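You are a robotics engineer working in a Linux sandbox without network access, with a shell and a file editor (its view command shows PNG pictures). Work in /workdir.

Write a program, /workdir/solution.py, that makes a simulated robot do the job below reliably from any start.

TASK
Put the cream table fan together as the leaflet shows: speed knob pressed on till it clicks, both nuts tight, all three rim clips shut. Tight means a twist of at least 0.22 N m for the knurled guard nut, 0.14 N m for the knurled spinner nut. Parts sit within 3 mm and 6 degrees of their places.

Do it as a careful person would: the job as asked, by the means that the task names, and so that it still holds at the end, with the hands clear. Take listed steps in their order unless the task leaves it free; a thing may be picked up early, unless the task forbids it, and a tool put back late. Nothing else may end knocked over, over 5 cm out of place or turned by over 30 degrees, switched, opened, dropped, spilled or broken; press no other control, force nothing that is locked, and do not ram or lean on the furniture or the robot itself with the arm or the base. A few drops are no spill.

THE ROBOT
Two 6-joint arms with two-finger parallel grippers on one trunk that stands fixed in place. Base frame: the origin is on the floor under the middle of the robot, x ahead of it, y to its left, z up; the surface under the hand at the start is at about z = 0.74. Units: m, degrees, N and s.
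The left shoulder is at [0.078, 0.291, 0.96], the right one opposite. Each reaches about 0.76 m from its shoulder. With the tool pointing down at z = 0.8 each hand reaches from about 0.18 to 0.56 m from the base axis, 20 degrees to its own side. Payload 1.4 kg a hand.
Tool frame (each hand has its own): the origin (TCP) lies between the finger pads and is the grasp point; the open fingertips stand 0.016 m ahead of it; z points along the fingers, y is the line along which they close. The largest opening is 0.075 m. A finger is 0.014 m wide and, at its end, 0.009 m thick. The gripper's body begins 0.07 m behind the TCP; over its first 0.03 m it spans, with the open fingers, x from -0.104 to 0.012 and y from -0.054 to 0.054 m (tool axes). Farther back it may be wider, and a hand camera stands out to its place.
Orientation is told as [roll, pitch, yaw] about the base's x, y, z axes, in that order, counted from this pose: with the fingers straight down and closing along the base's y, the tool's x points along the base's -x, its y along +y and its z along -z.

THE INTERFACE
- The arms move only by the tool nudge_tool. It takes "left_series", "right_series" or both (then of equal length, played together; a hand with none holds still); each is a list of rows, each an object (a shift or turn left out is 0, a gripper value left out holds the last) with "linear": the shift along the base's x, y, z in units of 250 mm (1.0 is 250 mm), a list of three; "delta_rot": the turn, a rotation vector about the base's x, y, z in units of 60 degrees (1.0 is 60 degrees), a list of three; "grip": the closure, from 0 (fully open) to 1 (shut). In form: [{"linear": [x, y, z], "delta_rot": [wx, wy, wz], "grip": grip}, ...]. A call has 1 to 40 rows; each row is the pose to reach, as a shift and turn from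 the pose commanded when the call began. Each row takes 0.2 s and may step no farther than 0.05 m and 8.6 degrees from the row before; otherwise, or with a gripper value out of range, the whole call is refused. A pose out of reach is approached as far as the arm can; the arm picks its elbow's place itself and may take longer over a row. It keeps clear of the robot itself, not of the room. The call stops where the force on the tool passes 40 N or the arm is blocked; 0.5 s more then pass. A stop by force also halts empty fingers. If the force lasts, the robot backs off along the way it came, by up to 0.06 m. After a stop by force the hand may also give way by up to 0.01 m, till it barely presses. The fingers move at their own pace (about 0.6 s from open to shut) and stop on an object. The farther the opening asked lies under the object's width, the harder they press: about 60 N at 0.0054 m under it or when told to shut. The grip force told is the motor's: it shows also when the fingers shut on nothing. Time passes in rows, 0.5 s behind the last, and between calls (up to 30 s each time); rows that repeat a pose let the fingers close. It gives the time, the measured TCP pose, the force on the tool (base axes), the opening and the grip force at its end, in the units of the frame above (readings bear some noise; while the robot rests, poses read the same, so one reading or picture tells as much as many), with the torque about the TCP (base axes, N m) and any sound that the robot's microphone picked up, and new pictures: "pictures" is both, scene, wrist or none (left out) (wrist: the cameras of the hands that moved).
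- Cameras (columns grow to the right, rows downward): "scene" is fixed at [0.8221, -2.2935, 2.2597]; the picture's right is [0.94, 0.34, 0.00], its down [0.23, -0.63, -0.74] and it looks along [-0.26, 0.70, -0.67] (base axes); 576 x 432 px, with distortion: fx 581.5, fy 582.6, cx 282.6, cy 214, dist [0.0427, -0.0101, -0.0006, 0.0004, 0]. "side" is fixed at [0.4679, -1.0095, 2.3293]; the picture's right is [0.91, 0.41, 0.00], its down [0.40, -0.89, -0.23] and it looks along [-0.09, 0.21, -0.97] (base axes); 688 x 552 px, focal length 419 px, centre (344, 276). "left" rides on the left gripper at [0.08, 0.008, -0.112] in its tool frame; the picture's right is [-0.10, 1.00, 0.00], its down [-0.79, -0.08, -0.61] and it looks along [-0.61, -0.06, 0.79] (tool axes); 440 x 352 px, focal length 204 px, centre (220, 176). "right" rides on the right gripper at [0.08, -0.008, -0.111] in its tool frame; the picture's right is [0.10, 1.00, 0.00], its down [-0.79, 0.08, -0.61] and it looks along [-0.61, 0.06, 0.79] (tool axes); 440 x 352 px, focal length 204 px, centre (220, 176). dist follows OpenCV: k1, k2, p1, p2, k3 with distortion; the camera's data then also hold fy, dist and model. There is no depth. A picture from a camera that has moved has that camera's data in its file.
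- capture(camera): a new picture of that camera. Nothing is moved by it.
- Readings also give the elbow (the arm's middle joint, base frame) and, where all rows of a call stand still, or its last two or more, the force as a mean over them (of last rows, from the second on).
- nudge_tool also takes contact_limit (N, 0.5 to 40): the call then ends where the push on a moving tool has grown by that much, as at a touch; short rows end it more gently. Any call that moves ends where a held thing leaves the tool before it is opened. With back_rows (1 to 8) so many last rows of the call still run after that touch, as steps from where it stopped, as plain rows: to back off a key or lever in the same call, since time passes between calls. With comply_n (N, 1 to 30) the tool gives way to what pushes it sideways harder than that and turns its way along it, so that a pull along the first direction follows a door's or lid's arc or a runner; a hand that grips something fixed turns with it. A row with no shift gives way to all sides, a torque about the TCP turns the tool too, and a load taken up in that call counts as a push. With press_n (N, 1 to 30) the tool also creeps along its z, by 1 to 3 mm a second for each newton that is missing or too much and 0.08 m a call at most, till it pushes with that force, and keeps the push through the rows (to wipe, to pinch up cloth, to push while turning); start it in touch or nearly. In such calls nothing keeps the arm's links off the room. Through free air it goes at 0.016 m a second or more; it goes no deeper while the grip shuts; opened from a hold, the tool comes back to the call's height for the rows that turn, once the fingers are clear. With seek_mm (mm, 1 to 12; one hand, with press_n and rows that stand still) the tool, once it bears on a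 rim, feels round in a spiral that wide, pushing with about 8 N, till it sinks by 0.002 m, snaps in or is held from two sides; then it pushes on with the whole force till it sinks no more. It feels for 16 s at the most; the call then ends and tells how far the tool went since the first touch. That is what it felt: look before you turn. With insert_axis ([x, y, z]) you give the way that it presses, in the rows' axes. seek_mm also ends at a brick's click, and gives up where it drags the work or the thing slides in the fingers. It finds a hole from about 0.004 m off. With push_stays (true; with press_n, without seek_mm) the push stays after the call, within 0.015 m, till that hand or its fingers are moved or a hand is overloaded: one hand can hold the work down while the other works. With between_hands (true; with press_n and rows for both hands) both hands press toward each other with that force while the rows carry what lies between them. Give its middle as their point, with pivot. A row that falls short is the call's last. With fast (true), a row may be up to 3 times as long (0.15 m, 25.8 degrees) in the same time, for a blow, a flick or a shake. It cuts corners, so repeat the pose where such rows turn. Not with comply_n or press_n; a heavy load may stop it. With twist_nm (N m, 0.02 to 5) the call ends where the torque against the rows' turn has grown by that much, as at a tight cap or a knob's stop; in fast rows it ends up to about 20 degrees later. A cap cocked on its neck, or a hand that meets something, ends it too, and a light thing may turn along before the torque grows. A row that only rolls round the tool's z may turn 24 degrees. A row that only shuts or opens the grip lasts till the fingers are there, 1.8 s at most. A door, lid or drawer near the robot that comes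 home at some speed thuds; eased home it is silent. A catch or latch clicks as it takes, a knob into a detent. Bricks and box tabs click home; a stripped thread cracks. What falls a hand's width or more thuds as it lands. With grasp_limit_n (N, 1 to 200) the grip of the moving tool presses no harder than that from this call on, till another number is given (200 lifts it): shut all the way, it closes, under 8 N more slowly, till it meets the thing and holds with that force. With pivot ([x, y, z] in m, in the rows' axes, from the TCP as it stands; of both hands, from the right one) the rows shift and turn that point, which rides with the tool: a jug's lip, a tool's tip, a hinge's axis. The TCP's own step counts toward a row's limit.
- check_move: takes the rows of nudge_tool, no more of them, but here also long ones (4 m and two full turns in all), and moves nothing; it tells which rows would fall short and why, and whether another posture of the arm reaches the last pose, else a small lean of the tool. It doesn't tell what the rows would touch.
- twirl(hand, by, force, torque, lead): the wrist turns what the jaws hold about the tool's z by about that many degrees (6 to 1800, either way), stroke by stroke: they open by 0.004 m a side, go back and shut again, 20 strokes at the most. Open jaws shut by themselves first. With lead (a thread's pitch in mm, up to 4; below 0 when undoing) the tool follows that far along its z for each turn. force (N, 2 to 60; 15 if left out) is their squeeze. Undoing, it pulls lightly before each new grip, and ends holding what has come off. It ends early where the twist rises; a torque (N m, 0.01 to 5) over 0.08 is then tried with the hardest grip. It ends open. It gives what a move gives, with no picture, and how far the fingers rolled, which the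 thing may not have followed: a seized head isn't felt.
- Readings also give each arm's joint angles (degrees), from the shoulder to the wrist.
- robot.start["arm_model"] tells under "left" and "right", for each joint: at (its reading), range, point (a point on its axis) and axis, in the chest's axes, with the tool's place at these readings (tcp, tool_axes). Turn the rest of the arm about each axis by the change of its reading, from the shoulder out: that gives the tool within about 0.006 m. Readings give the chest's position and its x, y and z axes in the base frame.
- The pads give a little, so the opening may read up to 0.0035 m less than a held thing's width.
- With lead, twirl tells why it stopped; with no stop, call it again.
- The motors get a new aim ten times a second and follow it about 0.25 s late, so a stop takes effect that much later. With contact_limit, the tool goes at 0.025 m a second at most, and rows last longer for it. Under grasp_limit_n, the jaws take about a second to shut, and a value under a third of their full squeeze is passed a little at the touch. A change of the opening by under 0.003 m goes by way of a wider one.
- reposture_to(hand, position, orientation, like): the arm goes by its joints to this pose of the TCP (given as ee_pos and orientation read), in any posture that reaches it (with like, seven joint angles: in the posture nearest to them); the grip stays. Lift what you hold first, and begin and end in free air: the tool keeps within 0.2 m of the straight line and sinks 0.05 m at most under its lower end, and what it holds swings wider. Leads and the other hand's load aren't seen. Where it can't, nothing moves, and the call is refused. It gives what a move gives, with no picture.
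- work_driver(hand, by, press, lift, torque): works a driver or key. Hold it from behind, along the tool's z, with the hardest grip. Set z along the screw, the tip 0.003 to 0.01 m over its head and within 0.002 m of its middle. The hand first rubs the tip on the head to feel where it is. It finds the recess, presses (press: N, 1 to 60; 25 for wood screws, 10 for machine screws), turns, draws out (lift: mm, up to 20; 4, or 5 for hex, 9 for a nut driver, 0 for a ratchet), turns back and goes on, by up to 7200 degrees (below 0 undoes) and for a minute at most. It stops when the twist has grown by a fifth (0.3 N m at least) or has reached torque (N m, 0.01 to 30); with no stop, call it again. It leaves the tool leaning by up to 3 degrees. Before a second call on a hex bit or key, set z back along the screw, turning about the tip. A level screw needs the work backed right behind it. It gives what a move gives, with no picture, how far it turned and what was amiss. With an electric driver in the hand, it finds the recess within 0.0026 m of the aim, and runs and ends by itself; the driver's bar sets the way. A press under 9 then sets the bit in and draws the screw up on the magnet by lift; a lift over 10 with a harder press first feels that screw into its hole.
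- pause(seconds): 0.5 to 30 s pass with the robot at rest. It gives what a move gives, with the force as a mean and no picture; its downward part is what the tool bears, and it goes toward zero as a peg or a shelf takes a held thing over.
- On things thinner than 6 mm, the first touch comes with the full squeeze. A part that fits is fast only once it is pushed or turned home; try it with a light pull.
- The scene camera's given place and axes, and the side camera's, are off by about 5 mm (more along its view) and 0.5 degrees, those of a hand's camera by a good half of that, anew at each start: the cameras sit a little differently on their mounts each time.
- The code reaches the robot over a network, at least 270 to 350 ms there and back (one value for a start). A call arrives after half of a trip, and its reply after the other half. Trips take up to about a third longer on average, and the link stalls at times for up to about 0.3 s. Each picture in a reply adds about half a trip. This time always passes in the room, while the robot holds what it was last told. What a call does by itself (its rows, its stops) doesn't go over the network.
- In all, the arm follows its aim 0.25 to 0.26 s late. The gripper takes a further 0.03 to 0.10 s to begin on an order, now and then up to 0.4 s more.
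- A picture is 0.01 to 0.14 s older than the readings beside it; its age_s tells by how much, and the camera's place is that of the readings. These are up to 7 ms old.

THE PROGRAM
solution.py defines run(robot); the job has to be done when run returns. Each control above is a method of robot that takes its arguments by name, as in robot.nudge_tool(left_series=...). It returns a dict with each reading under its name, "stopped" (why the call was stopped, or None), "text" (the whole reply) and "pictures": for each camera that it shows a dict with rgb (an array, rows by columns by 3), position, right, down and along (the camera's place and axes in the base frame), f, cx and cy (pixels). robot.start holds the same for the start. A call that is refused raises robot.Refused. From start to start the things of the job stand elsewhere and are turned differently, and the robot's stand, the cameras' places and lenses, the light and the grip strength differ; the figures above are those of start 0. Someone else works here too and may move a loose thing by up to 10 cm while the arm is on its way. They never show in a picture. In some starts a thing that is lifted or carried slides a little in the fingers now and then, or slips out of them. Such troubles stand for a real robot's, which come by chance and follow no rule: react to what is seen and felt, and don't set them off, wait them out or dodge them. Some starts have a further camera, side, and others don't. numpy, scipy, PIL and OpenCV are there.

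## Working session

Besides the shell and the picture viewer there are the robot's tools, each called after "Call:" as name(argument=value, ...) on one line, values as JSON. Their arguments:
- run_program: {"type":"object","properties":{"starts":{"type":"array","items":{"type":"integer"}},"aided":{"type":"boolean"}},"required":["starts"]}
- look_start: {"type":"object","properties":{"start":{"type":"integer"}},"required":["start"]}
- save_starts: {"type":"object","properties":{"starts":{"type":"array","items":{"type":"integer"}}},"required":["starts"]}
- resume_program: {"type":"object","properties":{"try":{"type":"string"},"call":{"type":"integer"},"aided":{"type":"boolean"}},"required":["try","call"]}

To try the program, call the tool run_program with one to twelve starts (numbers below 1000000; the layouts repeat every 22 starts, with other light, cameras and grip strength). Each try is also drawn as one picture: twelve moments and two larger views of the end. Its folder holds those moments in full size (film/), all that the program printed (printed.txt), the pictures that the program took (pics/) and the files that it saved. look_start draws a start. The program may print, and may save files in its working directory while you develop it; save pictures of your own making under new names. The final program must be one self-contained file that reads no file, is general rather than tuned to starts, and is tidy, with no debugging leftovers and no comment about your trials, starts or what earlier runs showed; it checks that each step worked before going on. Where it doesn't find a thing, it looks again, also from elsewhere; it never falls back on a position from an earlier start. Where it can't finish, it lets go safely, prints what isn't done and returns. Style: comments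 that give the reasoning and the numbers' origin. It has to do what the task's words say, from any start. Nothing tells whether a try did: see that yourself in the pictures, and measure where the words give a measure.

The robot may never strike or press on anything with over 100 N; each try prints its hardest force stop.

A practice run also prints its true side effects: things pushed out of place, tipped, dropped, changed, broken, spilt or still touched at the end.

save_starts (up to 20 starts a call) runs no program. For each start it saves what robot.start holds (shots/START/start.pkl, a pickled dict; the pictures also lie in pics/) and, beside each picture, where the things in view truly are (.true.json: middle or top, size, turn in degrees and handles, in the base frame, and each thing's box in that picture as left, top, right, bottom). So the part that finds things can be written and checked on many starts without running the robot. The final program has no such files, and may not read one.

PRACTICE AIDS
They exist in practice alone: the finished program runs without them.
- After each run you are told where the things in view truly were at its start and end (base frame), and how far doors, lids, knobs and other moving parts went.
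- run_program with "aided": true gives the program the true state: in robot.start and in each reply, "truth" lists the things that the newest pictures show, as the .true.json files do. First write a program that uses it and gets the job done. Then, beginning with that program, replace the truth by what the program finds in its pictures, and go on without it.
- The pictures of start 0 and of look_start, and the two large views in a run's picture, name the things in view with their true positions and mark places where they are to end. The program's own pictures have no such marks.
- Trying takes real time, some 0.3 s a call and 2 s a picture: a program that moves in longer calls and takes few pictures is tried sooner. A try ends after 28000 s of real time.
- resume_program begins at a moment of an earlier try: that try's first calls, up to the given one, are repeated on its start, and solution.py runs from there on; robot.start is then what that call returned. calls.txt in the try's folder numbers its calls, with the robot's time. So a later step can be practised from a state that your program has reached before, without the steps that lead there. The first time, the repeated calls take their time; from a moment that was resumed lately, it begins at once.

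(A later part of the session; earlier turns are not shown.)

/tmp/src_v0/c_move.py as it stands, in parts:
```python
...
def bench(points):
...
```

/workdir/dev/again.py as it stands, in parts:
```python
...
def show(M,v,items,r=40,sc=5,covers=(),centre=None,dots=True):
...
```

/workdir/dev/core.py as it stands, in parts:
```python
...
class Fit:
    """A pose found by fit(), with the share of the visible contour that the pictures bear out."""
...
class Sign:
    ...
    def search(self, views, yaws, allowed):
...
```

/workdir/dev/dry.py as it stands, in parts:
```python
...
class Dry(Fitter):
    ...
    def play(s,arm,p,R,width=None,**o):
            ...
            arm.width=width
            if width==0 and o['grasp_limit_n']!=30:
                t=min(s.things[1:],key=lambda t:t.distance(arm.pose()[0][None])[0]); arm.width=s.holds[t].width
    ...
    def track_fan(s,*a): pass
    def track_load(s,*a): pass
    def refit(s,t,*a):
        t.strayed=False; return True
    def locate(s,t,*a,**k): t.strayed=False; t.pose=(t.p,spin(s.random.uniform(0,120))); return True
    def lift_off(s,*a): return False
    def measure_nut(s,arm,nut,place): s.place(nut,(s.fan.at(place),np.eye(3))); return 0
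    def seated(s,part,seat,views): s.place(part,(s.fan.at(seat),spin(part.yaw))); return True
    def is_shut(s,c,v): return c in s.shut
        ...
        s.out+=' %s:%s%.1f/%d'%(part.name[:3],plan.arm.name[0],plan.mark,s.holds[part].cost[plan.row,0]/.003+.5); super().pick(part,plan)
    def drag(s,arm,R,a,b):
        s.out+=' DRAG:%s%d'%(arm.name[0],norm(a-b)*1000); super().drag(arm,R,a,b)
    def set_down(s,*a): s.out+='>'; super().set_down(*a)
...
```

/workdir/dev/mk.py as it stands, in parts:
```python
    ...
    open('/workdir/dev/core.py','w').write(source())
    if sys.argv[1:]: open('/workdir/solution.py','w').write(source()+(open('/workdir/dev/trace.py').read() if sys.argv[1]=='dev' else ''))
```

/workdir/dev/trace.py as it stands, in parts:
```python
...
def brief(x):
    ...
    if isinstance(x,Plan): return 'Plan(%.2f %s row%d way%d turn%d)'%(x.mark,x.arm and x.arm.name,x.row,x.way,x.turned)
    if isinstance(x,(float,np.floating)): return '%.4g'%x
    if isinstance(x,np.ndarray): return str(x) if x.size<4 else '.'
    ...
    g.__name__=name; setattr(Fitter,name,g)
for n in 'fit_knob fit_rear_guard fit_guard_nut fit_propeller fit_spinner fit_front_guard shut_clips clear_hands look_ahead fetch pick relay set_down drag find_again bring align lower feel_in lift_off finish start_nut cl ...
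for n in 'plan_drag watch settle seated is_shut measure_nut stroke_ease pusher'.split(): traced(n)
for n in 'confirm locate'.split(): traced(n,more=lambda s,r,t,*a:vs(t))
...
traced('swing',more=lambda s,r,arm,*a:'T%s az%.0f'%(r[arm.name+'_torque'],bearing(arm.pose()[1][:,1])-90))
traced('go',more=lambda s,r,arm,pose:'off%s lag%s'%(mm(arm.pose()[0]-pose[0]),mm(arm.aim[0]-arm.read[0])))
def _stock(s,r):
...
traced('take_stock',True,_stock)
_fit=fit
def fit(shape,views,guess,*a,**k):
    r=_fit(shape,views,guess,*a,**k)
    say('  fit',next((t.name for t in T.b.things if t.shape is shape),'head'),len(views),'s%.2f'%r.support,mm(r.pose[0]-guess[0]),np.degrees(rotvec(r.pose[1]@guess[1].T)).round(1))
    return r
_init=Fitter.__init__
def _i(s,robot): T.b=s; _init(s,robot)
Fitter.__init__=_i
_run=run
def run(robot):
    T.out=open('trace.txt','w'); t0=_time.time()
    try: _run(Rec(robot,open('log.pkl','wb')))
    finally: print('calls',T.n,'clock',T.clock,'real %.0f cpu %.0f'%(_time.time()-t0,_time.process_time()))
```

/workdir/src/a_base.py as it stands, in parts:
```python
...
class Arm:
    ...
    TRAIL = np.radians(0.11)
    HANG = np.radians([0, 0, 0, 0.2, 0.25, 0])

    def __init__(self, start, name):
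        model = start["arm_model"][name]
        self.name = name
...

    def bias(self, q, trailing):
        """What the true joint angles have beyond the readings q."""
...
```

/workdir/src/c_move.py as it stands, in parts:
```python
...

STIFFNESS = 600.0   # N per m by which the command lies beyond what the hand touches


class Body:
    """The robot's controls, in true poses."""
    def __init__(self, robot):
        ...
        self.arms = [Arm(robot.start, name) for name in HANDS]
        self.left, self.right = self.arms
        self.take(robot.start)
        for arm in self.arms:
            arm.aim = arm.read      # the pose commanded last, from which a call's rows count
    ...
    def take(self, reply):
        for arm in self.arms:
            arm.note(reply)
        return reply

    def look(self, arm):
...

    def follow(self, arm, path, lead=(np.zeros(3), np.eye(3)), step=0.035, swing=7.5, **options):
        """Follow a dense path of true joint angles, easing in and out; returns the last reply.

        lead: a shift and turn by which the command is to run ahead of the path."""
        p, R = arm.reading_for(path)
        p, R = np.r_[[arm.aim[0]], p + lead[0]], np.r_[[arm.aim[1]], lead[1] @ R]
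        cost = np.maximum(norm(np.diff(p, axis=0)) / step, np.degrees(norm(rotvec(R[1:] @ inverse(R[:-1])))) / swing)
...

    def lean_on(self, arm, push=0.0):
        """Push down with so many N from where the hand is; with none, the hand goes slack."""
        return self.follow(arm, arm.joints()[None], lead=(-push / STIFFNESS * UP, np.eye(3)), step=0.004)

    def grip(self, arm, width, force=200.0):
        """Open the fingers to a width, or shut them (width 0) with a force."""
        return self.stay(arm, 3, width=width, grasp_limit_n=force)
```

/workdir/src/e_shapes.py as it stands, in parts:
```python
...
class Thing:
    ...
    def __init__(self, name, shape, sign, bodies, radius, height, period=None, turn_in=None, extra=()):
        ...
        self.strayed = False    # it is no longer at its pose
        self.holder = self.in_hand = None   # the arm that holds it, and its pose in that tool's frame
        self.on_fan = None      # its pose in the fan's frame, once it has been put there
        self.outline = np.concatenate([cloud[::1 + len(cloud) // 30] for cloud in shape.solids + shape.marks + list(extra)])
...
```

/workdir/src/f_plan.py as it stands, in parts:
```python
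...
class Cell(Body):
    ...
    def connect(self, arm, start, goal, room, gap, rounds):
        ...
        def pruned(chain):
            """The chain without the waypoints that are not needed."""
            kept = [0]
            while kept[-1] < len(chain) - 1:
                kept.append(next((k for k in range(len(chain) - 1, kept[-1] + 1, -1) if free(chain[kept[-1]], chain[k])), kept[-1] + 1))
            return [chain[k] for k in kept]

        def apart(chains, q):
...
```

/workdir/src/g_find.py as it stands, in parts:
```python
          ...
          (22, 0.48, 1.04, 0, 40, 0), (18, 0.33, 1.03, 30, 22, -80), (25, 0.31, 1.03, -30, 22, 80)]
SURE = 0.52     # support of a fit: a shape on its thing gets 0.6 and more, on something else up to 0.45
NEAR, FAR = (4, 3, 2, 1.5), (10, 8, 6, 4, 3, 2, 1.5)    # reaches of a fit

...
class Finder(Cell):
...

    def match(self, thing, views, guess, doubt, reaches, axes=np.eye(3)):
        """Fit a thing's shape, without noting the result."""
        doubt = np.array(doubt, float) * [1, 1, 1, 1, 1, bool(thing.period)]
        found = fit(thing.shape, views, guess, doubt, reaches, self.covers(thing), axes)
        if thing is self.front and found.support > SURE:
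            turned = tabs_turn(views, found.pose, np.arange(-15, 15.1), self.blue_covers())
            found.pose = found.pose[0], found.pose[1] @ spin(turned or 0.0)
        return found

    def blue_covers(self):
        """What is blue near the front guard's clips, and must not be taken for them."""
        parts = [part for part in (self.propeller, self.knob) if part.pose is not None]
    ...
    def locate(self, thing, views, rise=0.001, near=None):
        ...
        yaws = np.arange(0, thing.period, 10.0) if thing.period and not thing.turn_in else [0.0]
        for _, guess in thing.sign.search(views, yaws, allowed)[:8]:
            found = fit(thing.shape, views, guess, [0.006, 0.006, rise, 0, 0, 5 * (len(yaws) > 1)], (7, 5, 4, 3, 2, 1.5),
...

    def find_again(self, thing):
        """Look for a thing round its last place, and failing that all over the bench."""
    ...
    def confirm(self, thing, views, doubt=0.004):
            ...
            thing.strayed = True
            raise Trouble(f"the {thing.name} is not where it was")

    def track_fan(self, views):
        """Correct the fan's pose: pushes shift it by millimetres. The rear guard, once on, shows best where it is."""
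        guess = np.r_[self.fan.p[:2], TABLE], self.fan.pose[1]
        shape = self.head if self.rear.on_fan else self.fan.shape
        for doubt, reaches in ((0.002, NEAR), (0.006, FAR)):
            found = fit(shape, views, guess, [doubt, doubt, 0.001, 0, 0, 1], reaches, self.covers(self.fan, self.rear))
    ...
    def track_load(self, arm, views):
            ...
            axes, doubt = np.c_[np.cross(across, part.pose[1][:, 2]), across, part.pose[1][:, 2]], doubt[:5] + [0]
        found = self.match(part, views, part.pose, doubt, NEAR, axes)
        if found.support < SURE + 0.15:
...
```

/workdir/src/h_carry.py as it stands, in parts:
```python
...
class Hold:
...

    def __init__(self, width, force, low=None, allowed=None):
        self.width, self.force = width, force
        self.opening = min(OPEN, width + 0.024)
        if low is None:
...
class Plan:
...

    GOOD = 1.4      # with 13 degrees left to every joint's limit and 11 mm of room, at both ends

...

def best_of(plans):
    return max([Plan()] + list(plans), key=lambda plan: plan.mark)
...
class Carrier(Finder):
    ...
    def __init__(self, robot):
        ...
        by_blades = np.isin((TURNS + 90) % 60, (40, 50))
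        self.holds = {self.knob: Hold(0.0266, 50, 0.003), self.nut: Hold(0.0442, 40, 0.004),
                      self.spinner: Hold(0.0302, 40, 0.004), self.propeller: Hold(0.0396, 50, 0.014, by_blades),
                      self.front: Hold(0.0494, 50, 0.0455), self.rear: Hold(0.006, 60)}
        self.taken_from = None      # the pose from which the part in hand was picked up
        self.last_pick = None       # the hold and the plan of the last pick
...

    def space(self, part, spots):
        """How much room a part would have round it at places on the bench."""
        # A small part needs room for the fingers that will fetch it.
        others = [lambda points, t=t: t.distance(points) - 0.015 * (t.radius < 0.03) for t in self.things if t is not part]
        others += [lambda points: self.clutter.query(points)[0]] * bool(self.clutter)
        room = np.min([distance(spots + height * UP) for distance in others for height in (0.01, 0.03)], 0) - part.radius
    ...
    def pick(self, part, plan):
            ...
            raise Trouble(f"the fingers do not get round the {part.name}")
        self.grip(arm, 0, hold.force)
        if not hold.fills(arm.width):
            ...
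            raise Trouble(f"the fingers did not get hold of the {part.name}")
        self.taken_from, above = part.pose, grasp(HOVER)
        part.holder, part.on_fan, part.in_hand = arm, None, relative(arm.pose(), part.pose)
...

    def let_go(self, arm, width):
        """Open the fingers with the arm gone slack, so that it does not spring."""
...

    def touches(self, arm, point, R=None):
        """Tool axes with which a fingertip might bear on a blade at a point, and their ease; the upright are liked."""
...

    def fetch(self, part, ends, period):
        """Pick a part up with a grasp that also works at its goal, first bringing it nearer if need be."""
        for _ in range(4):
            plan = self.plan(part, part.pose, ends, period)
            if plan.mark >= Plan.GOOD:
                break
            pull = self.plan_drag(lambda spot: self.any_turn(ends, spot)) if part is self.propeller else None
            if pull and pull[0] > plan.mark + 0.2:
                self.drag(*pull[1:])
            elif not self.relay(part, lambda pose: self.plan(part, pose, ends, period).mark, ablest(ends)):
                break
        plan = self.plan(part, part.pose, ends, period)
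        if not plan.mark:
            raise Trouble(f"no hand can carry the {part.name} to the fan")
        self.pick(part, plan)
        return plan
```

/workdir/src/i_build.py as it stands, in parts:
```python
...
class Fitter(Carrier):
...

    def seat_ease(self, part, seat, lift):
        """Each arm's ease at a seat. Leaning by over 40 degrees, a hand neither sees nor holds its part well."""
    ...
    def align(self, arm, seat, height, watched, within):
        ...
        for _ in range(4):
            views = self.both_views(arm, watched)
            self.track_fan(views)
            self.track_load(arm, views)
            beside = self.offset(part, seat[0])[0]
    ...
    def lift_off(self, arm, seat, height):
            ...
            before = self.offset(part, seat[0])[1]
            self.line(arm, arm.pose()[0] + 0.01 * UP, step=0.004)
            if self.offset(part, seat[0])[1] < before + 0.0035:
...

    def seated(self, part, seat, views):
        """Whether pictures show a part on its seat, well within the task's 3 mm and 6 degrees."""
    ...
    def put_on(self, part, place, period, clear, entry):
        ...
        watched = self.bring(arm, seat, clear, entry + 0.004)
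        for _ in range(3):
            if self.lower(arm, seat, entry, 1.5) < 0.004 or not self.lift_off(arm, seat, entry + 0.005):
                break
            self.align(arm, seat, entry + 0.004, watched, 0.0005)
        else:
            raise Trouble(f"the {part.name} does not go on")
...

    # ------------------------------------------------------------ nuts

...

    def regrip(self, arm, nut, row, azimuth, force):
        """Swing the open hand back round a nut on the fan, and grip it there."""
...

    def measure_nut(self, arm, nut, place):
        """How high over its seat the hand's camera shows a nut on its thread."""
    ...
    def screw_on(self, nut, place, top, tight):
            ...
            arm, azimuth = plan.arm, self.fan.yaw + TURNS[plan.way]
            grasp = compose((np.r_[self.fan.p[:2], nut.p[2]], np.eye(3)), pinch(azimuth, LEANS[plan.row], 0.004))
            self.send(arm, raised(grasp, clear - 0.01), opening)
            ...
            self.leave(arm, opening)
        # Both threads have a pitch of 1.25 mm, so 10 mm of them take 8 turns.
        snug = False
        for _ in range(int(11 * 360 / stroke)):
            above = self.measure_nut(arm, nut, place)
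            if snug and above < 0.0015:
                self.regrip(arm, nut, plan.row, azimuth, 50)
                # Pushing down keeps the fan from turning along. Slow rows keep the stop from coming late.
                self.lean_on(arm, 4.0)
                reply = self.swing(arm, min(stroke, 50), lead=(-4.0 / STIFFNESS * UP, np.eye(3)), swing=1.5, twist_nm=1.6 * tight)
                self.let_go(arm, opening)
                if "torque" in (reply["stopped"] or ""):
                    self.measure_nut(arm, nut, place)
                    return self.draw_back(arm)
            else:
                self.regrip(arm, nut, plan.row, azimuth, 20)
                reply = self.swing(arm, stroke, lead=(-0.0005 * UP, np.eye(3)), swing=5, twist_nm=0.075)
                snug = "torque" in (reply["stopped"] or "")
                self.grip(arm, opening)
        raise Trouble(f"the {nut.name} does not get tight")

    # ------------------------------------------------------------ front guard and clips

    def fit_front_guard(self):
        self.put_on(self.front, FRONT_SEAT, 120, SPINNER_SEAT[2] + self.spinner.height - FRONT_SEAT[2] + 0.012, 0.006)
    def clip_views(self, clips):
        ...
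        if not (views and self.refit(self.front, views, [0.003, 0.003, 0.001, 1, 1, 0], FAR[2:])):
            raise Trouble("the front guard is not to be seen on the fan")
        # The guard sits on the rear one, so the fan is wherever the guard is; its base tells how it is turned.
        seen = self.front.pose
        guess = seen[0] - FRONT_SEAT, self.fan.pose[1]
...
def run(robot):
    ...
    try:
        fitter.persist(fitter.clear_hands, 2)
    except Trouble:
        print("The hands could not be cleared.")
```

```bash
cd /workdir && export OMP_NUM_THREADS=1 OPENBLAS_NUM_THREADS=1 && cp -r src /tmp/src027 && cat > /tmp/e.py <<'E'
import sys; sys.path.insert(0,'dev'); from ed import *
# ---- arm strain
sub('a_base.py',"""    HANG = np.radians([0, 0, 0, 0.2, 0.25, 0])
""","""    HANG = np.radians([0, 0, 0, 0.2, 0.25, 0])
    # N m per rad by which a joint's command lies beyond it, from the force that is read in pushes.
    SPRINGS = np.array([80.0, 80.0, 80.0, 10.0, 10.0, 10.0])
""")
sub('a_base.py',"""    def bias(self, q, trailing):""","""    def strain(self, q):
        \"\"\"How far the joints' commands must lie beyond q for the fingertips to push straight down with 1 N.\"\"\"
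        p, R, P, A = self.forward(q)
        return -np.cross(A, (p + 0.016 * R[..., 2])[..., None, :] - P)[..., 2] / self.SPRINGS

    def bias(self, q, trailing):""")
sub('c_move.py',"""    def follow(self, arm, path, lead=(np.zeros(3), np.eye(3)), step=0.035, swing=7.5, **options):
        \"\"\"Follow a dense path of true joint angles, easing in and out; returns the last reply.

        lead: a shift and turn by which the command is to run ahead of the path.\"\"\"
        p, R = arm.reading_for(path)
""","""    def follow(self, arm, path, lead=NO_LEAD, push=0.0, step=0.035, swing=7.5, **options):
        \"\"\"Follow a dense path of true joint angles, easing in and out; returns the last reply.

        lead: a shift and turn by which the command is to run ahead of the path.
        push: N with which fingertips that are in touch bear down. The wrist is far softer than the
              arm, so a command that merely lay lower would push sideways as much as down.\"\"\"
        p, R = arm.reading_for(path + push * arm.strain(path))
""")
sub('c_move.py',"""what the hand touches

""","""what the hand touches
NO_LEAD = np.zeros(3), np.eye(3)

""")
between('c_move.py',"    def lean_on(self","    def grip(",'''    def lean_on(self, arm, push=0.0):
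        """Push down with so many N from where the hand is; with none, the hand goes slack."""
        return self.follow(arm, arm.joints()[None], push=push, step=0.005, swing=2)

''')
sub('c_move.py',"return self.stay(arm, 3, width=width","return self.stay(arm, 2, width=width")
sub('c_move.py',"""        self.left, self.right = self.arms
""","""        self.left, self.right = self.arms
        self.sounds = ""    # what the microphone has picked up
""")
sub('c_move.py',"""            arm.note(reply)
""","""            arm.note(reply)
        self.sounds += reply.get("heard") or ""
""")
# ---- shorter ways
sub('f_plan.py',"""            \"\"\"The chain without the waypoints that are not needed.\"\"\"
""","""            \"\"\"The chain without the waypoints that are not needed, and with the others drawn in.\"\"\"
""")
sub('f_plan.py',"""            return [chain[k] for k in kept]
""","""            chain = [chain[k] for k in kept]
            for share in (0.5, 0.3, 0.15):
                for k in range(1, len(chain) - 1):
                    nearer = chain[k] + share * ((chain[k - 1] + chain[k + 1]) / 2 - chain[k])
                    if free(chain[k - 1], nearer) and free(nearer, chain[k + 1]):
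                        chain[k] = nearer
            return chain
""")
# ---- finding
between('g_find.py',"    def match(self","    def blue_covers",'''    def match(self, thing, views, guess, doubt, reaches, axes=np.eye(3)):
        """Fit a thing's shape, without noting the result."""
        doubt = np.array(doubt, float) * [1, 1, 1, 1, 1, bool(thing.period)]
        return fit(thing.shape, views, guess, doubt, reaches, self.covers(thing), axes)

    def track_clips(self, views):
        """Correct the front guard's turn, which only its clips show."""
        turned = tabs_turn(views, self.front.pose, np.arange(-20, 20.1), self.blue_covers())
        self.place(self.front, (self.front.p, self.front.pose[1] @ spin(turned or 0.0)))

''')
between('g_find.py',"        for _, guess in thing.sign.search","    def find_again",'''        best = Fit(None, SURE + 0.1)
        for _, guess in thing.sign.search(views, yaws, allowed)[:8]:
            doubt = [0.006, 0.006, rise, 0, 0, 5 * (len(yaws) > 1)]
            found = fit(thing.shape, views, guess, doubt, (7, 5, 4, 3, 2, 1.5), self.covers(thing))
            best = max(best, found, key=lambda f: f.support)
            if best.support > PLAIN:
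                break
        turned = None if best.pose is None else 0.0
        if best.pose is not None and thing.turn_in:
            turned = thing.turn_in(views, best.pose, np.arange(-8.0, thing.period + 8), self.covers(thing))
        if turned is not None:
            self.place(thing, (best.pose[0], best.pose[1] @ spin(turned)))
        return turned is not None

''')
sub('g_find.py',"""SURE = 0.52     # support of a fit: a shape on its thing gets 0.6 and more, on something else up to 0.45
""","""# Support of a fit. In plain sight a shape gets 0.7 and more on its thing, and mostly under 0.5 on anything else.
PLAIN, SURE = 0.7, 0.52
""")
sub('g_find.py',"""            raise Trouble(f"the {thing.name} is not where it was")

    def track_fan""","""            raise Trouble(f"the {thing.name} is not where it was")
        if thing is self.front:
            self.track_clips(views)

    def track_fan""")
between('g_find.py',"        for doubt, reaches in ((0.002, NEAR), (0.006, FAR)):","    def track_load",'''        covers = self.covers(self.fan, self.rear)
        found = fit(shape, views, guess, [0.002, 0.002, 0.001, 0, 0, 1], NEAR, covers)
        if found.support < PLAIN:
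            wide = fit(shape, views, guess, [0.006, 0.006, 0.001, 0, 0, 3], FAR, covers)
            found = wide if wide.support > found.support + 0.05 else found
        # The wires of a guard in front hide much, and are not modelled: less support has to do.
        if found.support < SURE - 0.12:
            self.fan.strayed = True
            raise Trouble("the fan is not where it was")
        self.place(self.fan, found.pose)

''')
between('g_find.py',"        found = self.match(part, views, part.pose, doubt, NEAR, axes)",None,'''        # Each fit begins where the part was gripped. A camera tells distance badly, and errors would add up.
        guess = compose(arm.pose(), part.as_gripped)
        found = self.match(part, views, guess, doubt, NEAR, axes)
        if found.support < PLAIN:
            wide = self.match(part, views, guess, 3 * np.array(doubt), FAR, axes)
            if wide.support > found.support + 0.05:
                found, part.as_gripped = wide, relative(arm.pose(), wide.pose)
        if found.support < SURE - 0.07:
            raise Trouble(f"the {part.name} has shifted in the fingers")
        self.place(part, found.pose)
''')
sub('e_shapes.py',"""        self.holder = self.in_hand = None   # the arm that holds it, and its pose in that tool's frame
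""","""        self.holder = None      # the arm that holds it
        self.in_hand = self.as_gripped = None   # its pose in that tool's frame: now, and when gripped or after a slide
""")
# ---- carrying
sub('h_carry.py',"""    def __init__(self, width, force, low=None, allowed=None):
        self.width, self.force = width, force
""","""    def __init__(self, width, low=None, allowed=None):
        self.width = width
""")
between('h_carry.py',"        self.holds = {","        self.taken_from",'''        self.holds = {self.knob: Hold(0.0266, 0.003), self.nut: Hold(0.0442, 0.003), self.spinner: Hold(0.0302, 0.003),
                      self.propeller: Hold(0.0396, 0.014, by_blades), self.front: Hold(0.0494, 0.045),
                      self.rear: Hold(0.006)}
''')
sub('h_carry.py',"self.grip(arm, 0, hold.force)","self.grip(arm, 0)")
sub('h_carry.py',"GOOD = 1.4      # with 13 degrees left to every joint's limit and 11 mm of room, at both ends","GOOD = 1.25     # with 10 degrees left to every joint's limit and 9 mm of room, at both ends")
between('h_carry.py',"        self.taken_from, above = part.pose","    def let_go",'''        # A part that is on the shaft has to come straight off it.
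        on_shaft = norm((part.p - self.fan.p)[:2]) < 0.03
        above = grasp(max(TABLE + SHAFT_TOP + 0.01 - part.p[2], 0.015) if on_shaft else HOVER)
        if part.p[2] < TABLE + 0.005:
            self.taken_from = part.pose
        part.holder, part.on_fan, part.in_hand = arm, None, relative(arm.pose(), part.pose)
        if part is not self.rear:
            part.in_hand[0][1] = 0      # the fingers have centred it
        part.as_gripped = part.in_hand
        self.line(arm, *above, step=0.005 if on_shaft else 0.015)
        self.track_load(arm, [self.look(arm)])

''')
sub('h_carry.py','''    def space(self, part, spots):
        """How much room a part would have round it at places on the bench."""
        # A small part needs room for the fingers that will fetch it.
        others = [lambda points, t=t: t.distance(points) - 0.015 * (t.radius < 0.03) for t in self.things if t is not part]
''','''    def space(self, part, spots, but=()):
        """How much room a part would have round it at places on the bench."""
        # A small part needs room for the fingers that will fetch it.
        others = [lambda points, t=t: t.distance(points) - 0.015 * (t.radius < 0.03)
                  for t in self.things if t is not part and t not in but]
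''')
between('h_carry.py',"    def touches(self",None,'''    def fetch(self, part, ends, period):
        """Pick a part up with a grasp that also works at its goal, first bringing it nearer if need be."""
        worth = lambda pose: self.plan(part, pose, ends, period).mark
        for _ in range(3):
            if worth(part.pose) >= Plan.GOOD or not self.relay(part, worth, ablest(ends)):
                break
        plan = self.plan(part, part.pose, ends, period)
        if not plan.mark:
            raise Trouble(f"no hand can carry the {part.name} to the fan")
        self.pick(part, plan)
        return plan

    # ------------------------------------------------------------ with the shut fingertips

    def touches(self, arm, part, point, R=None):
        """Tool axes with which the fingertips might bear on a point of a part, and their ease; the upright are liked."""
        if R is None:
            R = tool(*grid(self.facing(arm, point) + np.arange(-70, 71, 10.0), np.arange(10, 66, 5.0), np.arange(-90, 91, 45.0)))
        return R, self.ease(arm, (point - lowest_tip(R), R), 0.025, 0, [part]) * (0.8 - 0.2 * R[:, 2, 2])

    def touch(self, arm, R, part, spot, depth, check):
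        """Set the shut fingertips on a spot of a part, and go on by a depth. check: tests a picture on the way."""
        tip = lowest_tip(R)
        self.send(arm, (part.at(spot) - tip + 0.025 * UP, R), 0.0)
        check([self.look(arm)])
        self.line(arm, part.at(spot) - tip + 0.007 * UP, R, lead=self.lag(arm), step=0.008)
        self.settle(arm, part.at(spot) - tip + 0.005 * UP, R, within=0.0015, tries=3)
        self.line(arm, part.at(spot) - tip - depth * UP, R, lead=self.lag(arm, push=1.0), step=0.003)

    def plan_drag(self, worth):
        """How to slide the propeller, by a fingertip on a blade, to where `worth` gives it a better mark; or None."""
        part = self.propeller
        worth_at = lru_cache(None)(lambda x, y: worth(np.array([0.02 * x, 0.02 * y, TABLE])))
        nuts = [nut for nut in (self.nut, self.spinner) if not nut.on_fan]
        least = min(0.008, self.space(part, part.p[None], nuts)[0] - 0.002)
        holds = {}
        for blade in (0.0, 120.0, 240.0):
            for arm in self.arms:
                R, ease = self.touches(arm, part, part.at(spin(blade) @ BLADE_SPOT))
                if ease.max() > 0:
                    holds[blade, arm] = R[ease > 0], ease[ease > 0]
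        drags = []
        for way, distance in zip(*grid(np.arange(0, 360, 15.0), np.arange(0.03, 0.22, 0.02))):
            hubs = part.p + np.linspace(0, distance, 9)[:, None] * heading(way)
            if holds and self.space(part, hubs, nuts).min() > least:
                mark = worth_at(*np.round(hubs[-1, :2] / 0.02).astype(int))
                in_the_way = [nut for nut in nuts if self.in_swath(nut, nut.p, hubs)]
                for blade, arm in holds:
                    # The blade rises by 15 degrees anticlockwise, and the push tips it outward by 11.
                    # Down a slope of 17 degrees the fingertip slides off.
                    askew = np.radians(way - part.yaw - blade)
                    downhill = 11 * np.cos(askew) - 15 * np.sin(askew)
                    cost = distance + 0.3 * len(in_the_way) + 0.04 * max(downhill - 5, 0)
                    drags.append(Drag(mark, mark - cost, arm, blade, hubs, in_the_way))
        best, best_total = None, -np.inf
        for drag in sorted(drags, key=lambda drag: -drag.gain)[:120]:
            if drag.gain + 0.6 > best_total and drag.mark > worth_at(*np.round(part.p[:2] / 0.02).astype(int)) + 0.05:
                R, ease = holds[drag.blade, drag.arm]
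                tips = drag.hubs[[4, 8]] + part.pose[1] @ spin(drag.blade) @ BLADE_SPOT
                ease = np.min([ease] + [self.touches(drag.arm, part, tip, R)[1] for tip in tips], 0)
                if ease.max() > 0 and drag.gain + 0.6 * ease.max() > best_total:
                    best, best_total, drag.R = drag, drag.gain + 0.6 * ease.max(), R[ease.argmax()]
        return best

    def in_swath(self, part, spot, hubs):
        return norm((hubs - spot)[:, :2]).min() < self.propeller.radius + part.radius + 0.012

    def drag(self, drag):
        """Slide the propeller over the bench, and find where it has got to.

        Its friction on the bench acts right under the fingertip, so it does not turn."""
        part, arm = self.propeller, drag.arm
        # The propeller tips till the blade rests on the bench, which takes the fingertip down by 7 mm.
        self.touch(arm, drag.R, part, spin(drag.blade) @ BLADE_SPOT, 0.007, lambda views: self.confirm(part, views))
        self.lean_on(arm, 4.0)
        start, R = arm.pose()
        self.line(arm, start + (drag.hubs[-1] - part.p) * [1, 1, 0], R, push=4.0, step=0.008)
        self.lean_on(arm)
        part.pose, part.strayed = (part.p + (arm.pose()[0] - start) * [1, 1, 0], part.pose[1]), True
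        self.line(arm, arm.pose()[0] + 0.032 * UP, R, step=0.008)
        views = [self.look(arm)]
        if not self.locate(part, views, near=part.p):
            self.find_again(part)
''')
sub('h_carry.py',"""def best_of(plans):""",'''class Drag:
    """A slide of the propeller: marks for its end and for the whole, the arm and its tool's axes, the
    blade that is pushed on, the hub's way, and the parts that have to make room first."""

    def __init__(self, mark, gain, arm, blade, hubs, in_the_way):
        self.mark, self.gain, self.arm, self.R = mark, gain, arm, None
        self.blade, self.hubs, self.in_the_way = blade, hubs, in_the_way


def best_of(plans):''')
# ---- building
sub('i_build.py',"""    def seat_ease(self""","""    sag = 0.0   # by which the hand hung under its command, with the part that it last brought

    def seat_ease(self""")
sub('i_build.py',"""            views = self.both_views(arm, watched)
            self.track_fan(views)
""","""            self.sag = max(self.lag(arm)[0][2], 0.0)
            views = self.both_views(arm, watched)
            self.track_fan(views)
""")
sub('i_build.py',"self.line(arm, arm.pose()[0] + 0.01 * UP, step=0.004)","self.line(arm, arm.pose()[0] + (0.01 + self.sag) * UP, step=0.004)")
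between('i_build.py',"    def seated(self","    # ------------------------------------------------------------ nuts",'''    def seated(self, part, seat, views, proud=0.0):
        """Whether pictures show a part on its seat, or at most `proud` over it: well within 3 mm and 6 degrees."""
        self.track_fan(views)
        if not self.refit(part, views, [0.001, 0.001, 0.002, 2, 2, 3], FAR[2:]):
            return False
        beside, above = self.offset(part, seat)
        return beside < 0.0025 and above < proud + 0.0022 and part.tilt < 4

    def put_on(self, part, place, period, clear, entry, proud=0.0):
        """Fetch a part and lower it on its place, which it meets at the height `entry`. It may stay `proud` over it."""
        plan = self.fetch(part, self.seat_ease(part, place, clear), period)
        arm, seat = plan.arm, (place, spin(plan.turned))
        watched = self.bring(arm, seat, clear, entry + 0.004)
        for _ in range(3):
            if self.lower(arm, seat, entry, 1.5) < proud + 0.003 or not self.lift_off(arm, seat, entry + 0.005):
                break
            self.align(arm, seat, entry + 0.004, watched, 0.0005)
        else:
            raise Trouble(f"the {part.name} does not go on")
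        self.leave(arm)
        self.draw_back(arm)
        if not self.seated(part, place, self.both_views(arm, watched), proud):
            raise Trouble(f"the {part.name} does not sit on its place")

    # ------------------------------------------------------------ knob

    def fit_knob(self):
        """Hang the knob on its stem, then press it home with the fingertips: held, it would be tilted and jam."""
        knob, top = self.knob, self.knob.height * UP
        if not (knob.on_fan and self.offset(knob, KNOB_SEAT)[1] < 0.006):
            self.sounds = ""
            self.put_on(knob, KNOB_SEAT, None, 0.03, STEM_TOP - KNOB_SEAT[2], 0.003)
        ways = []
        for arm in self.arms:
            R, ease = self.touches(arm, knob, knob.at(top))
            R, ease = R[ease > 0], ease[ease > 0]
            # The less the wrist has to be strained, the surer is the push's direction.
            strain = norm(arm.strain(arm.solve(knob.at(top) - lowest_tip(R), R)))
            ways += [(mark, arm, axes) for mark, axes in zip(np.minimum(ease, 0.6) - 40 * strain, R)]
        if not ways:
            raise Trouble("no hand reaches the speed knob")
        _, arm, R = max(ways, key=lambda way: way[0])
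        clicked = lambda: "snap" in self.sounds or "click" in self.sounds
        if not clicked():
            self.touch(arm, R, knob, top, 0.001, self.track_fan)
            for push in (5, 10, 15, 20, 25, 30):
                if clicked() or self.lean_on(arm, push)["stopped"]:
                    break
            self.lean_on(arm)
            self.line(arm, arm.pose()[0] + 0.025 * UP, R, step=0.008)
            self.seated(knob, KNOB_SEAT, [self.look(arm)])
        if not clicked():
            raise Trouble("the speed knob does not click")

    # ------------------------------------------------------------ rear guard and propeller

    def fit_rear_guard(self):
        if not self.rear.on_fan:
            self.look_ahead()
        self.put_on(self.rear, REAR_SEAT, 180, SHAFT_TOP - FACE + 0.015, BOSS_TOP - FACE)

    def later(self, question):
        """Answer a question about the time when the rear guard will be on the fan."""
        pose, self.rear.pose = self.rear.pose, (self.fan.at(REAR_SEAT), self.fan.pose[1])
        answer = question()
        self.rear.pose = pose
        return answer

    def shift_nut(self, nut, hubs=None):
        """Move a nut to where it is better to be had, and off the way that the propeller's hub will take."""
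        ends = self.later(lambda: self.stroke_ease(nut, NUT_SEAT if nut is self.nut else SPINNER_SEAT)[1])

        def worth(pose):
            if hubs is not None and self.in_swath(nut, pose[0], hubs):
                return -1.0
            return self.later(lambda: self.plan(nut, pose, ends, None).mark)

        return self.relay(nut, worth, ablest(ends))

    def propeller_marks(self):
        """The mark of carrying the propeller to the fan, and a function that gives such a mark for any spot."""
        part = self.propeller
        ends = self.later(lambda: self.seat_ease(part, PROPELLER_SEAT, PROPELLER_CLEAR))

        def worth(spot):
            # It may come to lie turned a little. Of spots that are out of reach, the nearer are better.
            starts = {arm: self.later(lambda: self.ease_at(arm, part, (spot, part.pose[1]))) for arm in self.arms}
            mark = min(best_of(self.pairing(arm, part, np.roll(at_start, turned, 1), ends[arm], None)
                               for arm, at_start in starts.items()).mark for turned in (-1, 0, 1))
            return mark - 4 * max(min(norm((spot - arm.shoulder)[:2]) for arm in self.arms) - 0.6, 0)

        return self.later(lambda: self.plan(part, part.pose, ends, None).mark), worth

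    def draw_propeller_near(self):
        """The propeller mostly lies too far away to be gripped by its hub; a blade is nearer."""
        for _ in range(6):
            mark, worth = self.propeller_marks()
            drag = mark < Plan.GOOD and self.plan_drag(worth)
            if not drag:
                return
            if not drag.in_the_way:
                self.drag(drag)
            elif not self.shift_nut(drag.in_the_way[0], drag.hubs):
                return

    def look_ahead(self):
        """The mounted rear guard overhangs the bench: first move the parts to which it would bar the way."""
        for nut in (self.nut, self.spinner):
            if self.later(lambda: max(self.ease_at(arm, nut, nut.pose).max() for arm in self.arms)) < 0.3:
                self.shift_nut(nut)
        mark, worth = self.propeller_marks()
        if mark < Plan.GOOD:
            drag = self.later(lambda: self.plan_drag(worth))
            if not drag or drag.mark < Plan.GOOD:
                self.draw_propeller_near()

    def fit_propeller(self):
        if self.propeller.p[2] < TABLE + 0.005:
            self.draw_propeller_near()
        self.put_on(self.propeller, PROPELLER_SEAT, None, PROPELLER_CLEAR, SHAFT_TOP - PROPELLER_SEAT[2])

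''')
between('i_build.py',"    def regrip(self","    def measure_nut",'''    def regrip(self, arm, nut, row, azimuth, force, lead):
        """Swing the open hand back round a nut on the fan, and grip it there.

        The joints' friction is the same at each stroke: returns the lead that will make up for it next time."""
        centre = np.r_[self.fan.p[:2], nut.p[2]], np.eye(3)
        now = bearing(arm.pose()[1][:, 1]) - 90
        p, R = compose(centre, pinch(np.linspace(azimuth - wrap(azimuth - now), azimuth, 30)[1:], LEANS[row], 0.0035))
        self.trace(arm, p, R, lead=lead)
        lead = self.lag(arm)
        self.settle(arm, p[-1], R[-1], within=0.0018, tries=3)
        self.grip(arm, 0, force)
        if not self.holds[nut].fills(arm.width):
            raise Trouble(f"the fingers did not get hold of the {nut.name}")
        return lead

''')
between('i_build.py',"        # Both threads have a pitch","    # ------------------------------------------------------------ front guard and clips",'''        # Both threads have a pitch of 1.25 mm, so 10 mm of them take 8 turns.
        snug, lead, above = False, NO_LEAD, 0.0
        for count in range(int(11 * 360 / stroke)):
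            if snug or count % 4 == 0:
                above = self.measure_nut(arm, nut, place)
            if snug and above < 0.0015:
                self.regrip(arm, nut, plan.row, azimuth, 50, lead)
                # Pushing down keeps the fan from turning along. Slow rows keep the stop from coming late.
                self.lean_on(arm, 4.0)
                reply = self.swing(arm, min(stroke, 50), push=4.0, swing=1.5, twist_nm=1.6 * tight)
                self.let_go(arm, opening)
                if "torque" in (reply["stopped"] or ""):
                    self.measure_nut(arm, nut, place)
                    return self.draw_back(arm)
            else:
                lead = self.regrip(arm, nut, plan.row, azimuth, 20, lead)
                reply = self.swing(arm, stroke, lead=(-0.0005 * UP, np.eye(3)), swing=7 if above > 0.003 else 5, twist_nm=0.075)
                snug = "torque" in (reply["stopped"] or "")
                self.grip(arm, opening)
                self.place(nut, raised(nut.pose, -0.00125 * stroke / 360 * (not snug)))
        raise Trouble(f"the {nut.name} does not get tight")

''')
sub('i_build.py',"pinch(azimuth, LEANS[plan.row], 0.004))","pinch(azimuth, LEANS[plan.row], 0.0035))")
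sub('i_build.py',"""            raise Trouble("the front guard is not to be seen on the fan")
""","""            raise Trouble("the front guard is not to be seen on the fan")
        self.track_clips(views)
""")
sub('i_build.py',"""    try:
        fitter.persist(fitter.clear_hands, 2)
    except Trouble:
        print("The hands could not be cleared.")""","""    for _ in range(3):
        try:
            return fitter.clear_hands()
        except Trouble as why:
            print(f"Clearing the hands: {why}")""")
E
python3 /tmp/e.py && python3 dev/mk.py && python3 - <<'E'
s=open('/workdir/dev/dry.py').read()
s=s.replace("""    def drag(s,arm,R,a,b):
        s.out+=' DRAG:%s%d'%(arm.name[0],norm(a-b)*1000); super().drag(arm,R,a,b)""","""    def drag(s,d):
        v=d.hubs[-1]-d.hubs[0]; a=np.radians(bearing(v)-s.propeller.yaw-d.blade)
        s.out+=' DRAG:%s%d@%d,dn%d,m%.1f'%(d.arm.name[0],norm(v)*1000,bearing(v),11*np.cos(a)-15*np.sin(a),d.mark); super().drag(d)
    def follow(s,*a,push=0,**k): return super().follow(*a,**k)
    def lean_on(s,arm,push=0):
        if push>9: s.sounds+='snap'; s.out+=' press:%s%d'%(arm.name[0],np.degrees(np.arccos(-arm.pose()[1][2,2])))
        return super().lean_on(arm,push)
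    def track_clips(s,*a): pass""")
s=s.replace("t.pose=(t.p,spin(s.random.uniform(0,120)))","t.pose=(t.p,spin(t.yaw+s.random.uniform(-10,10)))").replace("def seated(s,part,seat,views):","def seated(s,part,seat,views,proud=0):")
s=s.replace("if width==0 and o['grasp_limit_n']!=30","if width==0 and o['grasp_limit_n']!=30")
open('/workdir/dev/dry.py','w').write(s)
E
(timeout 560 python3 dev/dry.py 0 1 2 3 4 5 6 7 8 9 10 > /tmp/d1.txt 2>&1 & timeout 560 python3 dev/dry.py 11 12 13 14 15 16 17 18 19 20 21 > /tmp/d2.txt 2>&1; wait); cat /tmp/d1.txt /tmp/d2.txt | sed 's/ s100//g; s/ c[lr][0-9.]*//g'
```

```text
0  spe:r1.8/35 press:r9 rea:r2.2/0 gua:l1.6/30 pro:l1.3/50 spi:l1.8/40 fro:l2.1/35 | 234 calls 68 pics 27s
1  spe:r1.8/35 press:r9 rea:r2.2/0 gua:l1.6/50> gua:l1.5/35 DRAG:l89@134,dn-14,m2.1 pro:l2.1/30 spi:l1.8/35 fro:r2.1/30 | 267 calls 73 pics 39s
2  spe:l1.5/40 press:r9 rea:r2.2/0 gua:l1.6/30 pro:r1.3/45 spi:l1.8/40 fro:r2.1/30 | 240 calls 68 pics 28s
3  spe:l1.8/0> spe:r1.8/35 press:r10 DRAG:l29@-165,dn-17,m-0.2 gua:l1.6/35> DRAG:l169@119,dn0,m0.0 rea:r2.2/0 gua:r1.6/30 pro:l1.2/35> pro:r1.5/45> pro:r2.1/30 spi:r1.8/35 fro:r2.1/35 | 324 calls 84 pics 40s
4  spe:r1.8/35 press:r14 rea:r2.2/0 gua:l1.5/40 DRAG:l69@-105,dn-18,m2.0 pro:r2.1/40 spi:r1.8/35 fro:r2.1/40 | 249 calls 70 pics 32s
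5  spe:l1.8/40 press:r9 rea:r2.2/0 gua:l1.6/25 pro:l1.6/45 spi:l1.8/30 fro:l2.1/35 | 230 calls 68 pics 36s
6  spe:r1.8/35 press:r15 rea:r2.2/0 gua:l1.5/30 pro:r1.3/45 spi:l1.8/40 fro:l2.1/35 | 242 calls 68 pics 31s
7  spe:r1.8/35 press:r9 rea:r2.2/0 gua:r1.6/30 DRAG:r90@-135,dn-14,m2.1 pro:r2.1/35 spi:r1.8/30 fro:l2.1/40 | 247 calls 70 pics 31s
8  spe:r1.5/40 press:r9 rea:r2.2/0 gua:l1.6/45> gua:r1.6/25 DRAG:r130@-120,dn5,m2.1 pro:r2.1/30 spi:r1.8/40 fro:r2.1/30 | 271 calls 73 pics 36s
9  spe:l1.3/45 press:r14 rea:r2.2/0 gua:r1.6/30 DRAG:r170@-120,dn16,m2.1 pro:r2.1/30 spi:l1.8/5> spi:r1.8/30 fro:r2.1/30 | 267 calls 73 pics 33s
10  spe:l1.3/45 press:l20 rea:r2.2/0 gua:l1.6/25> gua:r1.6/25 DRAG:l129@135,dn-5,m2.1 pro:l2.1/35 spi:r1.8/35 fro:r2.1/30 | 266 calls 73 pics 33s
11  spe:l1.8/40 press:r10 rea:r2.2/0 gua:l1.5/35 DRAG:l29@-134,dn-15,m1.8 pro:r2.0/40 spi:r1.8/35 fro:r2.1/30 | 247 calls 70 pics 36s
12  spe:l1.8/35 press:r15 rea:r2.2/0 gua:l1.5/40 DRAG:l150@135,dn9,m2.1 pro:l1.9/35 spi:l1.3/45 fro:r2.1/35 | 252 calls 70 pics 28s
13  spe:l1.8/20> spe:r1.8/35 press:r10 gua:l1.6/35> DRAG:l50@135,dn13,m0.9 DRAG:l50@90,dn-10,m1.0 rea:r2.2/0 gua:r1.6/30 pro:l1.3/50 spi:r1.6/45> spi:r1.8/35 fro:r2.1/35 | 304 calls 81 pics 37s
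14  spe:l1.8/40 press:r15 rea:r2.2/0 gua:l1.5/35 pro:r1.4/45 spi:r1.8/30 fro:r2.1/30 | 239 calls 68 pics 29s
15  spe:r1.8/35 press:r14 rea:r2.2/0 gua:l1.5/35 pro:r1.3/45 spi:l1.8/40 fro:l2.1/35 | 239 calls 68 pics 26s
16  spe:r1.8/35 press:r10 spi:l1.7/20> rea:r2.2/0 gua:l1.5/35 pro:r1.3/45 spi:l1.5/45 fro:r2.1/30 | 260 calls 71 pics 30s
17  spe:r1.8/35 press:r10 rea:r2.2/0 gua:r1.6/45> gua:r1.5/30 spi:r1.8/40> DRAG:l90@135,dn-6,m1.6 pro:r2.1/40 spi:r1.8/35 fro:r2.1/35 | 267 calls 76 pics 32s
18  spe:r1.8/40 press:r9 rea:r2.2/0 gua:r1.5/40 DRAG:r169@-120,dn13,m2.1 pro:r2.1/35 spi:r1.8/35 fro:r2.1/35 | 250 calls 70 pics 27s
19  spe:l1.8/40 press:r15 rea:r2.2/0 gua:l1.5/35 pro:l1.7/45 spi:r1.8/30 fro:r2.1/35 | 242 calls 68 pics 27s
20  spe:l1.6/5> spe:r1.5/35 press:r9 rea:r1.5/25 gua:l1.6/35> gua:r1.6/30 DRAG:r130@-105,dn9,m2.0 pro:r2.1/40 spi:l1.8/40> spi:r1.8/30 fro:r2.1/30 | 293 calls 79 pics 37s
21  spe:l1.3/45 press:l19 rea:r2.2/0 gua:r1.5/40 DRAG:r110@-135,dn-6,m2.1 pro:r2.1/30 spi:r1.6/40 fro:r2.1/30 | 243 calls 70 pics 28s
```

```bash
cd /workdir && export OMP_NUM_THREADS=1 OPENBLAS_NUM_THREADS=1 && python3 - <<'E'
s=open('dev/trace.py').read()
s=s.replace("align lower feel_in lift_off finish start_nut clip_views turn_front push_clip rescue'","align lower feel_in lift_off put_on start_nut clip_views turn_front push_clip rescue touch shift_nut'")
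s=s.replace("'plan_drag watch settle seated is_shut measure_nut stroke_ease pusher'","'plan_drag watch settle seated is_shut measure_nut stroke_ease pusher'")
s=s.replace("    if isinstance(x,(float,np.floating))","    if isinstance(x,Drag): return 'Drag(%.2f %s b%d %s)'%(x.mark,x.arm.name,x.blade,mm(x.hubs[-1]-x.hubs[0]))\n    if isinstance(x,(float,np.floating))")
s=s.replace("traced('go',","traced('track_clips',more=lambda s,r,*a:vs(s.front))\ntraced('lean_on',more=lambda s,r,arm,*a:'p%s F%s'%(mm(arm.pose()[0]),r[arm.name+'_wrist_force']))\ntraced('go',")
s=s.replace("""_fit=fit
def fit(shape,views,guess,*a,**k):
    r=_fit(shape,views,guess,*a,**k)
    say('  fit',next((t.name for t in T.b.things if t.shape is shape),'head'),""","""_fit=fit
def dump(*x):
    if T.dump: _pickle.dump((T.n,)+x,T.dump); T.dump.flush()
def _state():
    b=T.b; ch=lambda c:(c.home,c.limits,c.points,c.axes,c.tcp,c.frame)
    return dict(things={t.name:(t.pose,t.holder and t.holder.name,t.in_hand,t.on_fan,t.strayed) for t in b.things},arms=[(ch(a.levelled),a.errors,a.q,a.trailing,a.read,a.width) for a in b.arms],
                truth=dict(T.truth),fresh=set(T.fresh),frame=T.frame,area=b.area)
def _views(views): return [{**{k:x for k,x in v.__dict__.items() if k in('q','trailing','width','read_tool','f','centre','read','p','R','n')},'hand':v.arm.name,'others':[o.astype('f4') for o in v.others]} for v in views]
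_look=Fitter.look
def _l(s,arm):
    v=_look(s,arm); v.n=T.n; return v
Fitter.look=_l
_locate=Fitter.locate
def _lo(s,thing,views,*a,**k):
    dump('locate',thing.name,_views(views),a,k,_state(),s.clutter and s.clutter.data.astype('f4')); T.quiet=True
    try: return _locate(s,thing,views,*a,**k)
    finally: T.quiet=False
Fitter.locate=_lo
T.dump=None; T.quiet=False
def fit(shape,views,guess,doubt,reaches,covers=(),axes=np.eye(3)):
    r=_fit(shape,views,guess,doubt,reaches,covers,axes); name=next((t.name for t in T.b.things if t.shape is shape),'head')
    if not T.quiet: dump('fit',name,_views(views),(guess,doubt,reaches,[c.astype('f4') for c in covers],axes),(r.pose,r.support),_state())
    say('  fit',name,""")
s=s.replace("T.out=open('trace.txt','w');","T.out=open('trace.txt','w'); T.dump=open('dump.pkl','wb');")
open('dev/trace.py','w').write(s)
E
python3 dev/mk.py dev && python3 -c "
import solution"
```

```text
(no output)
```

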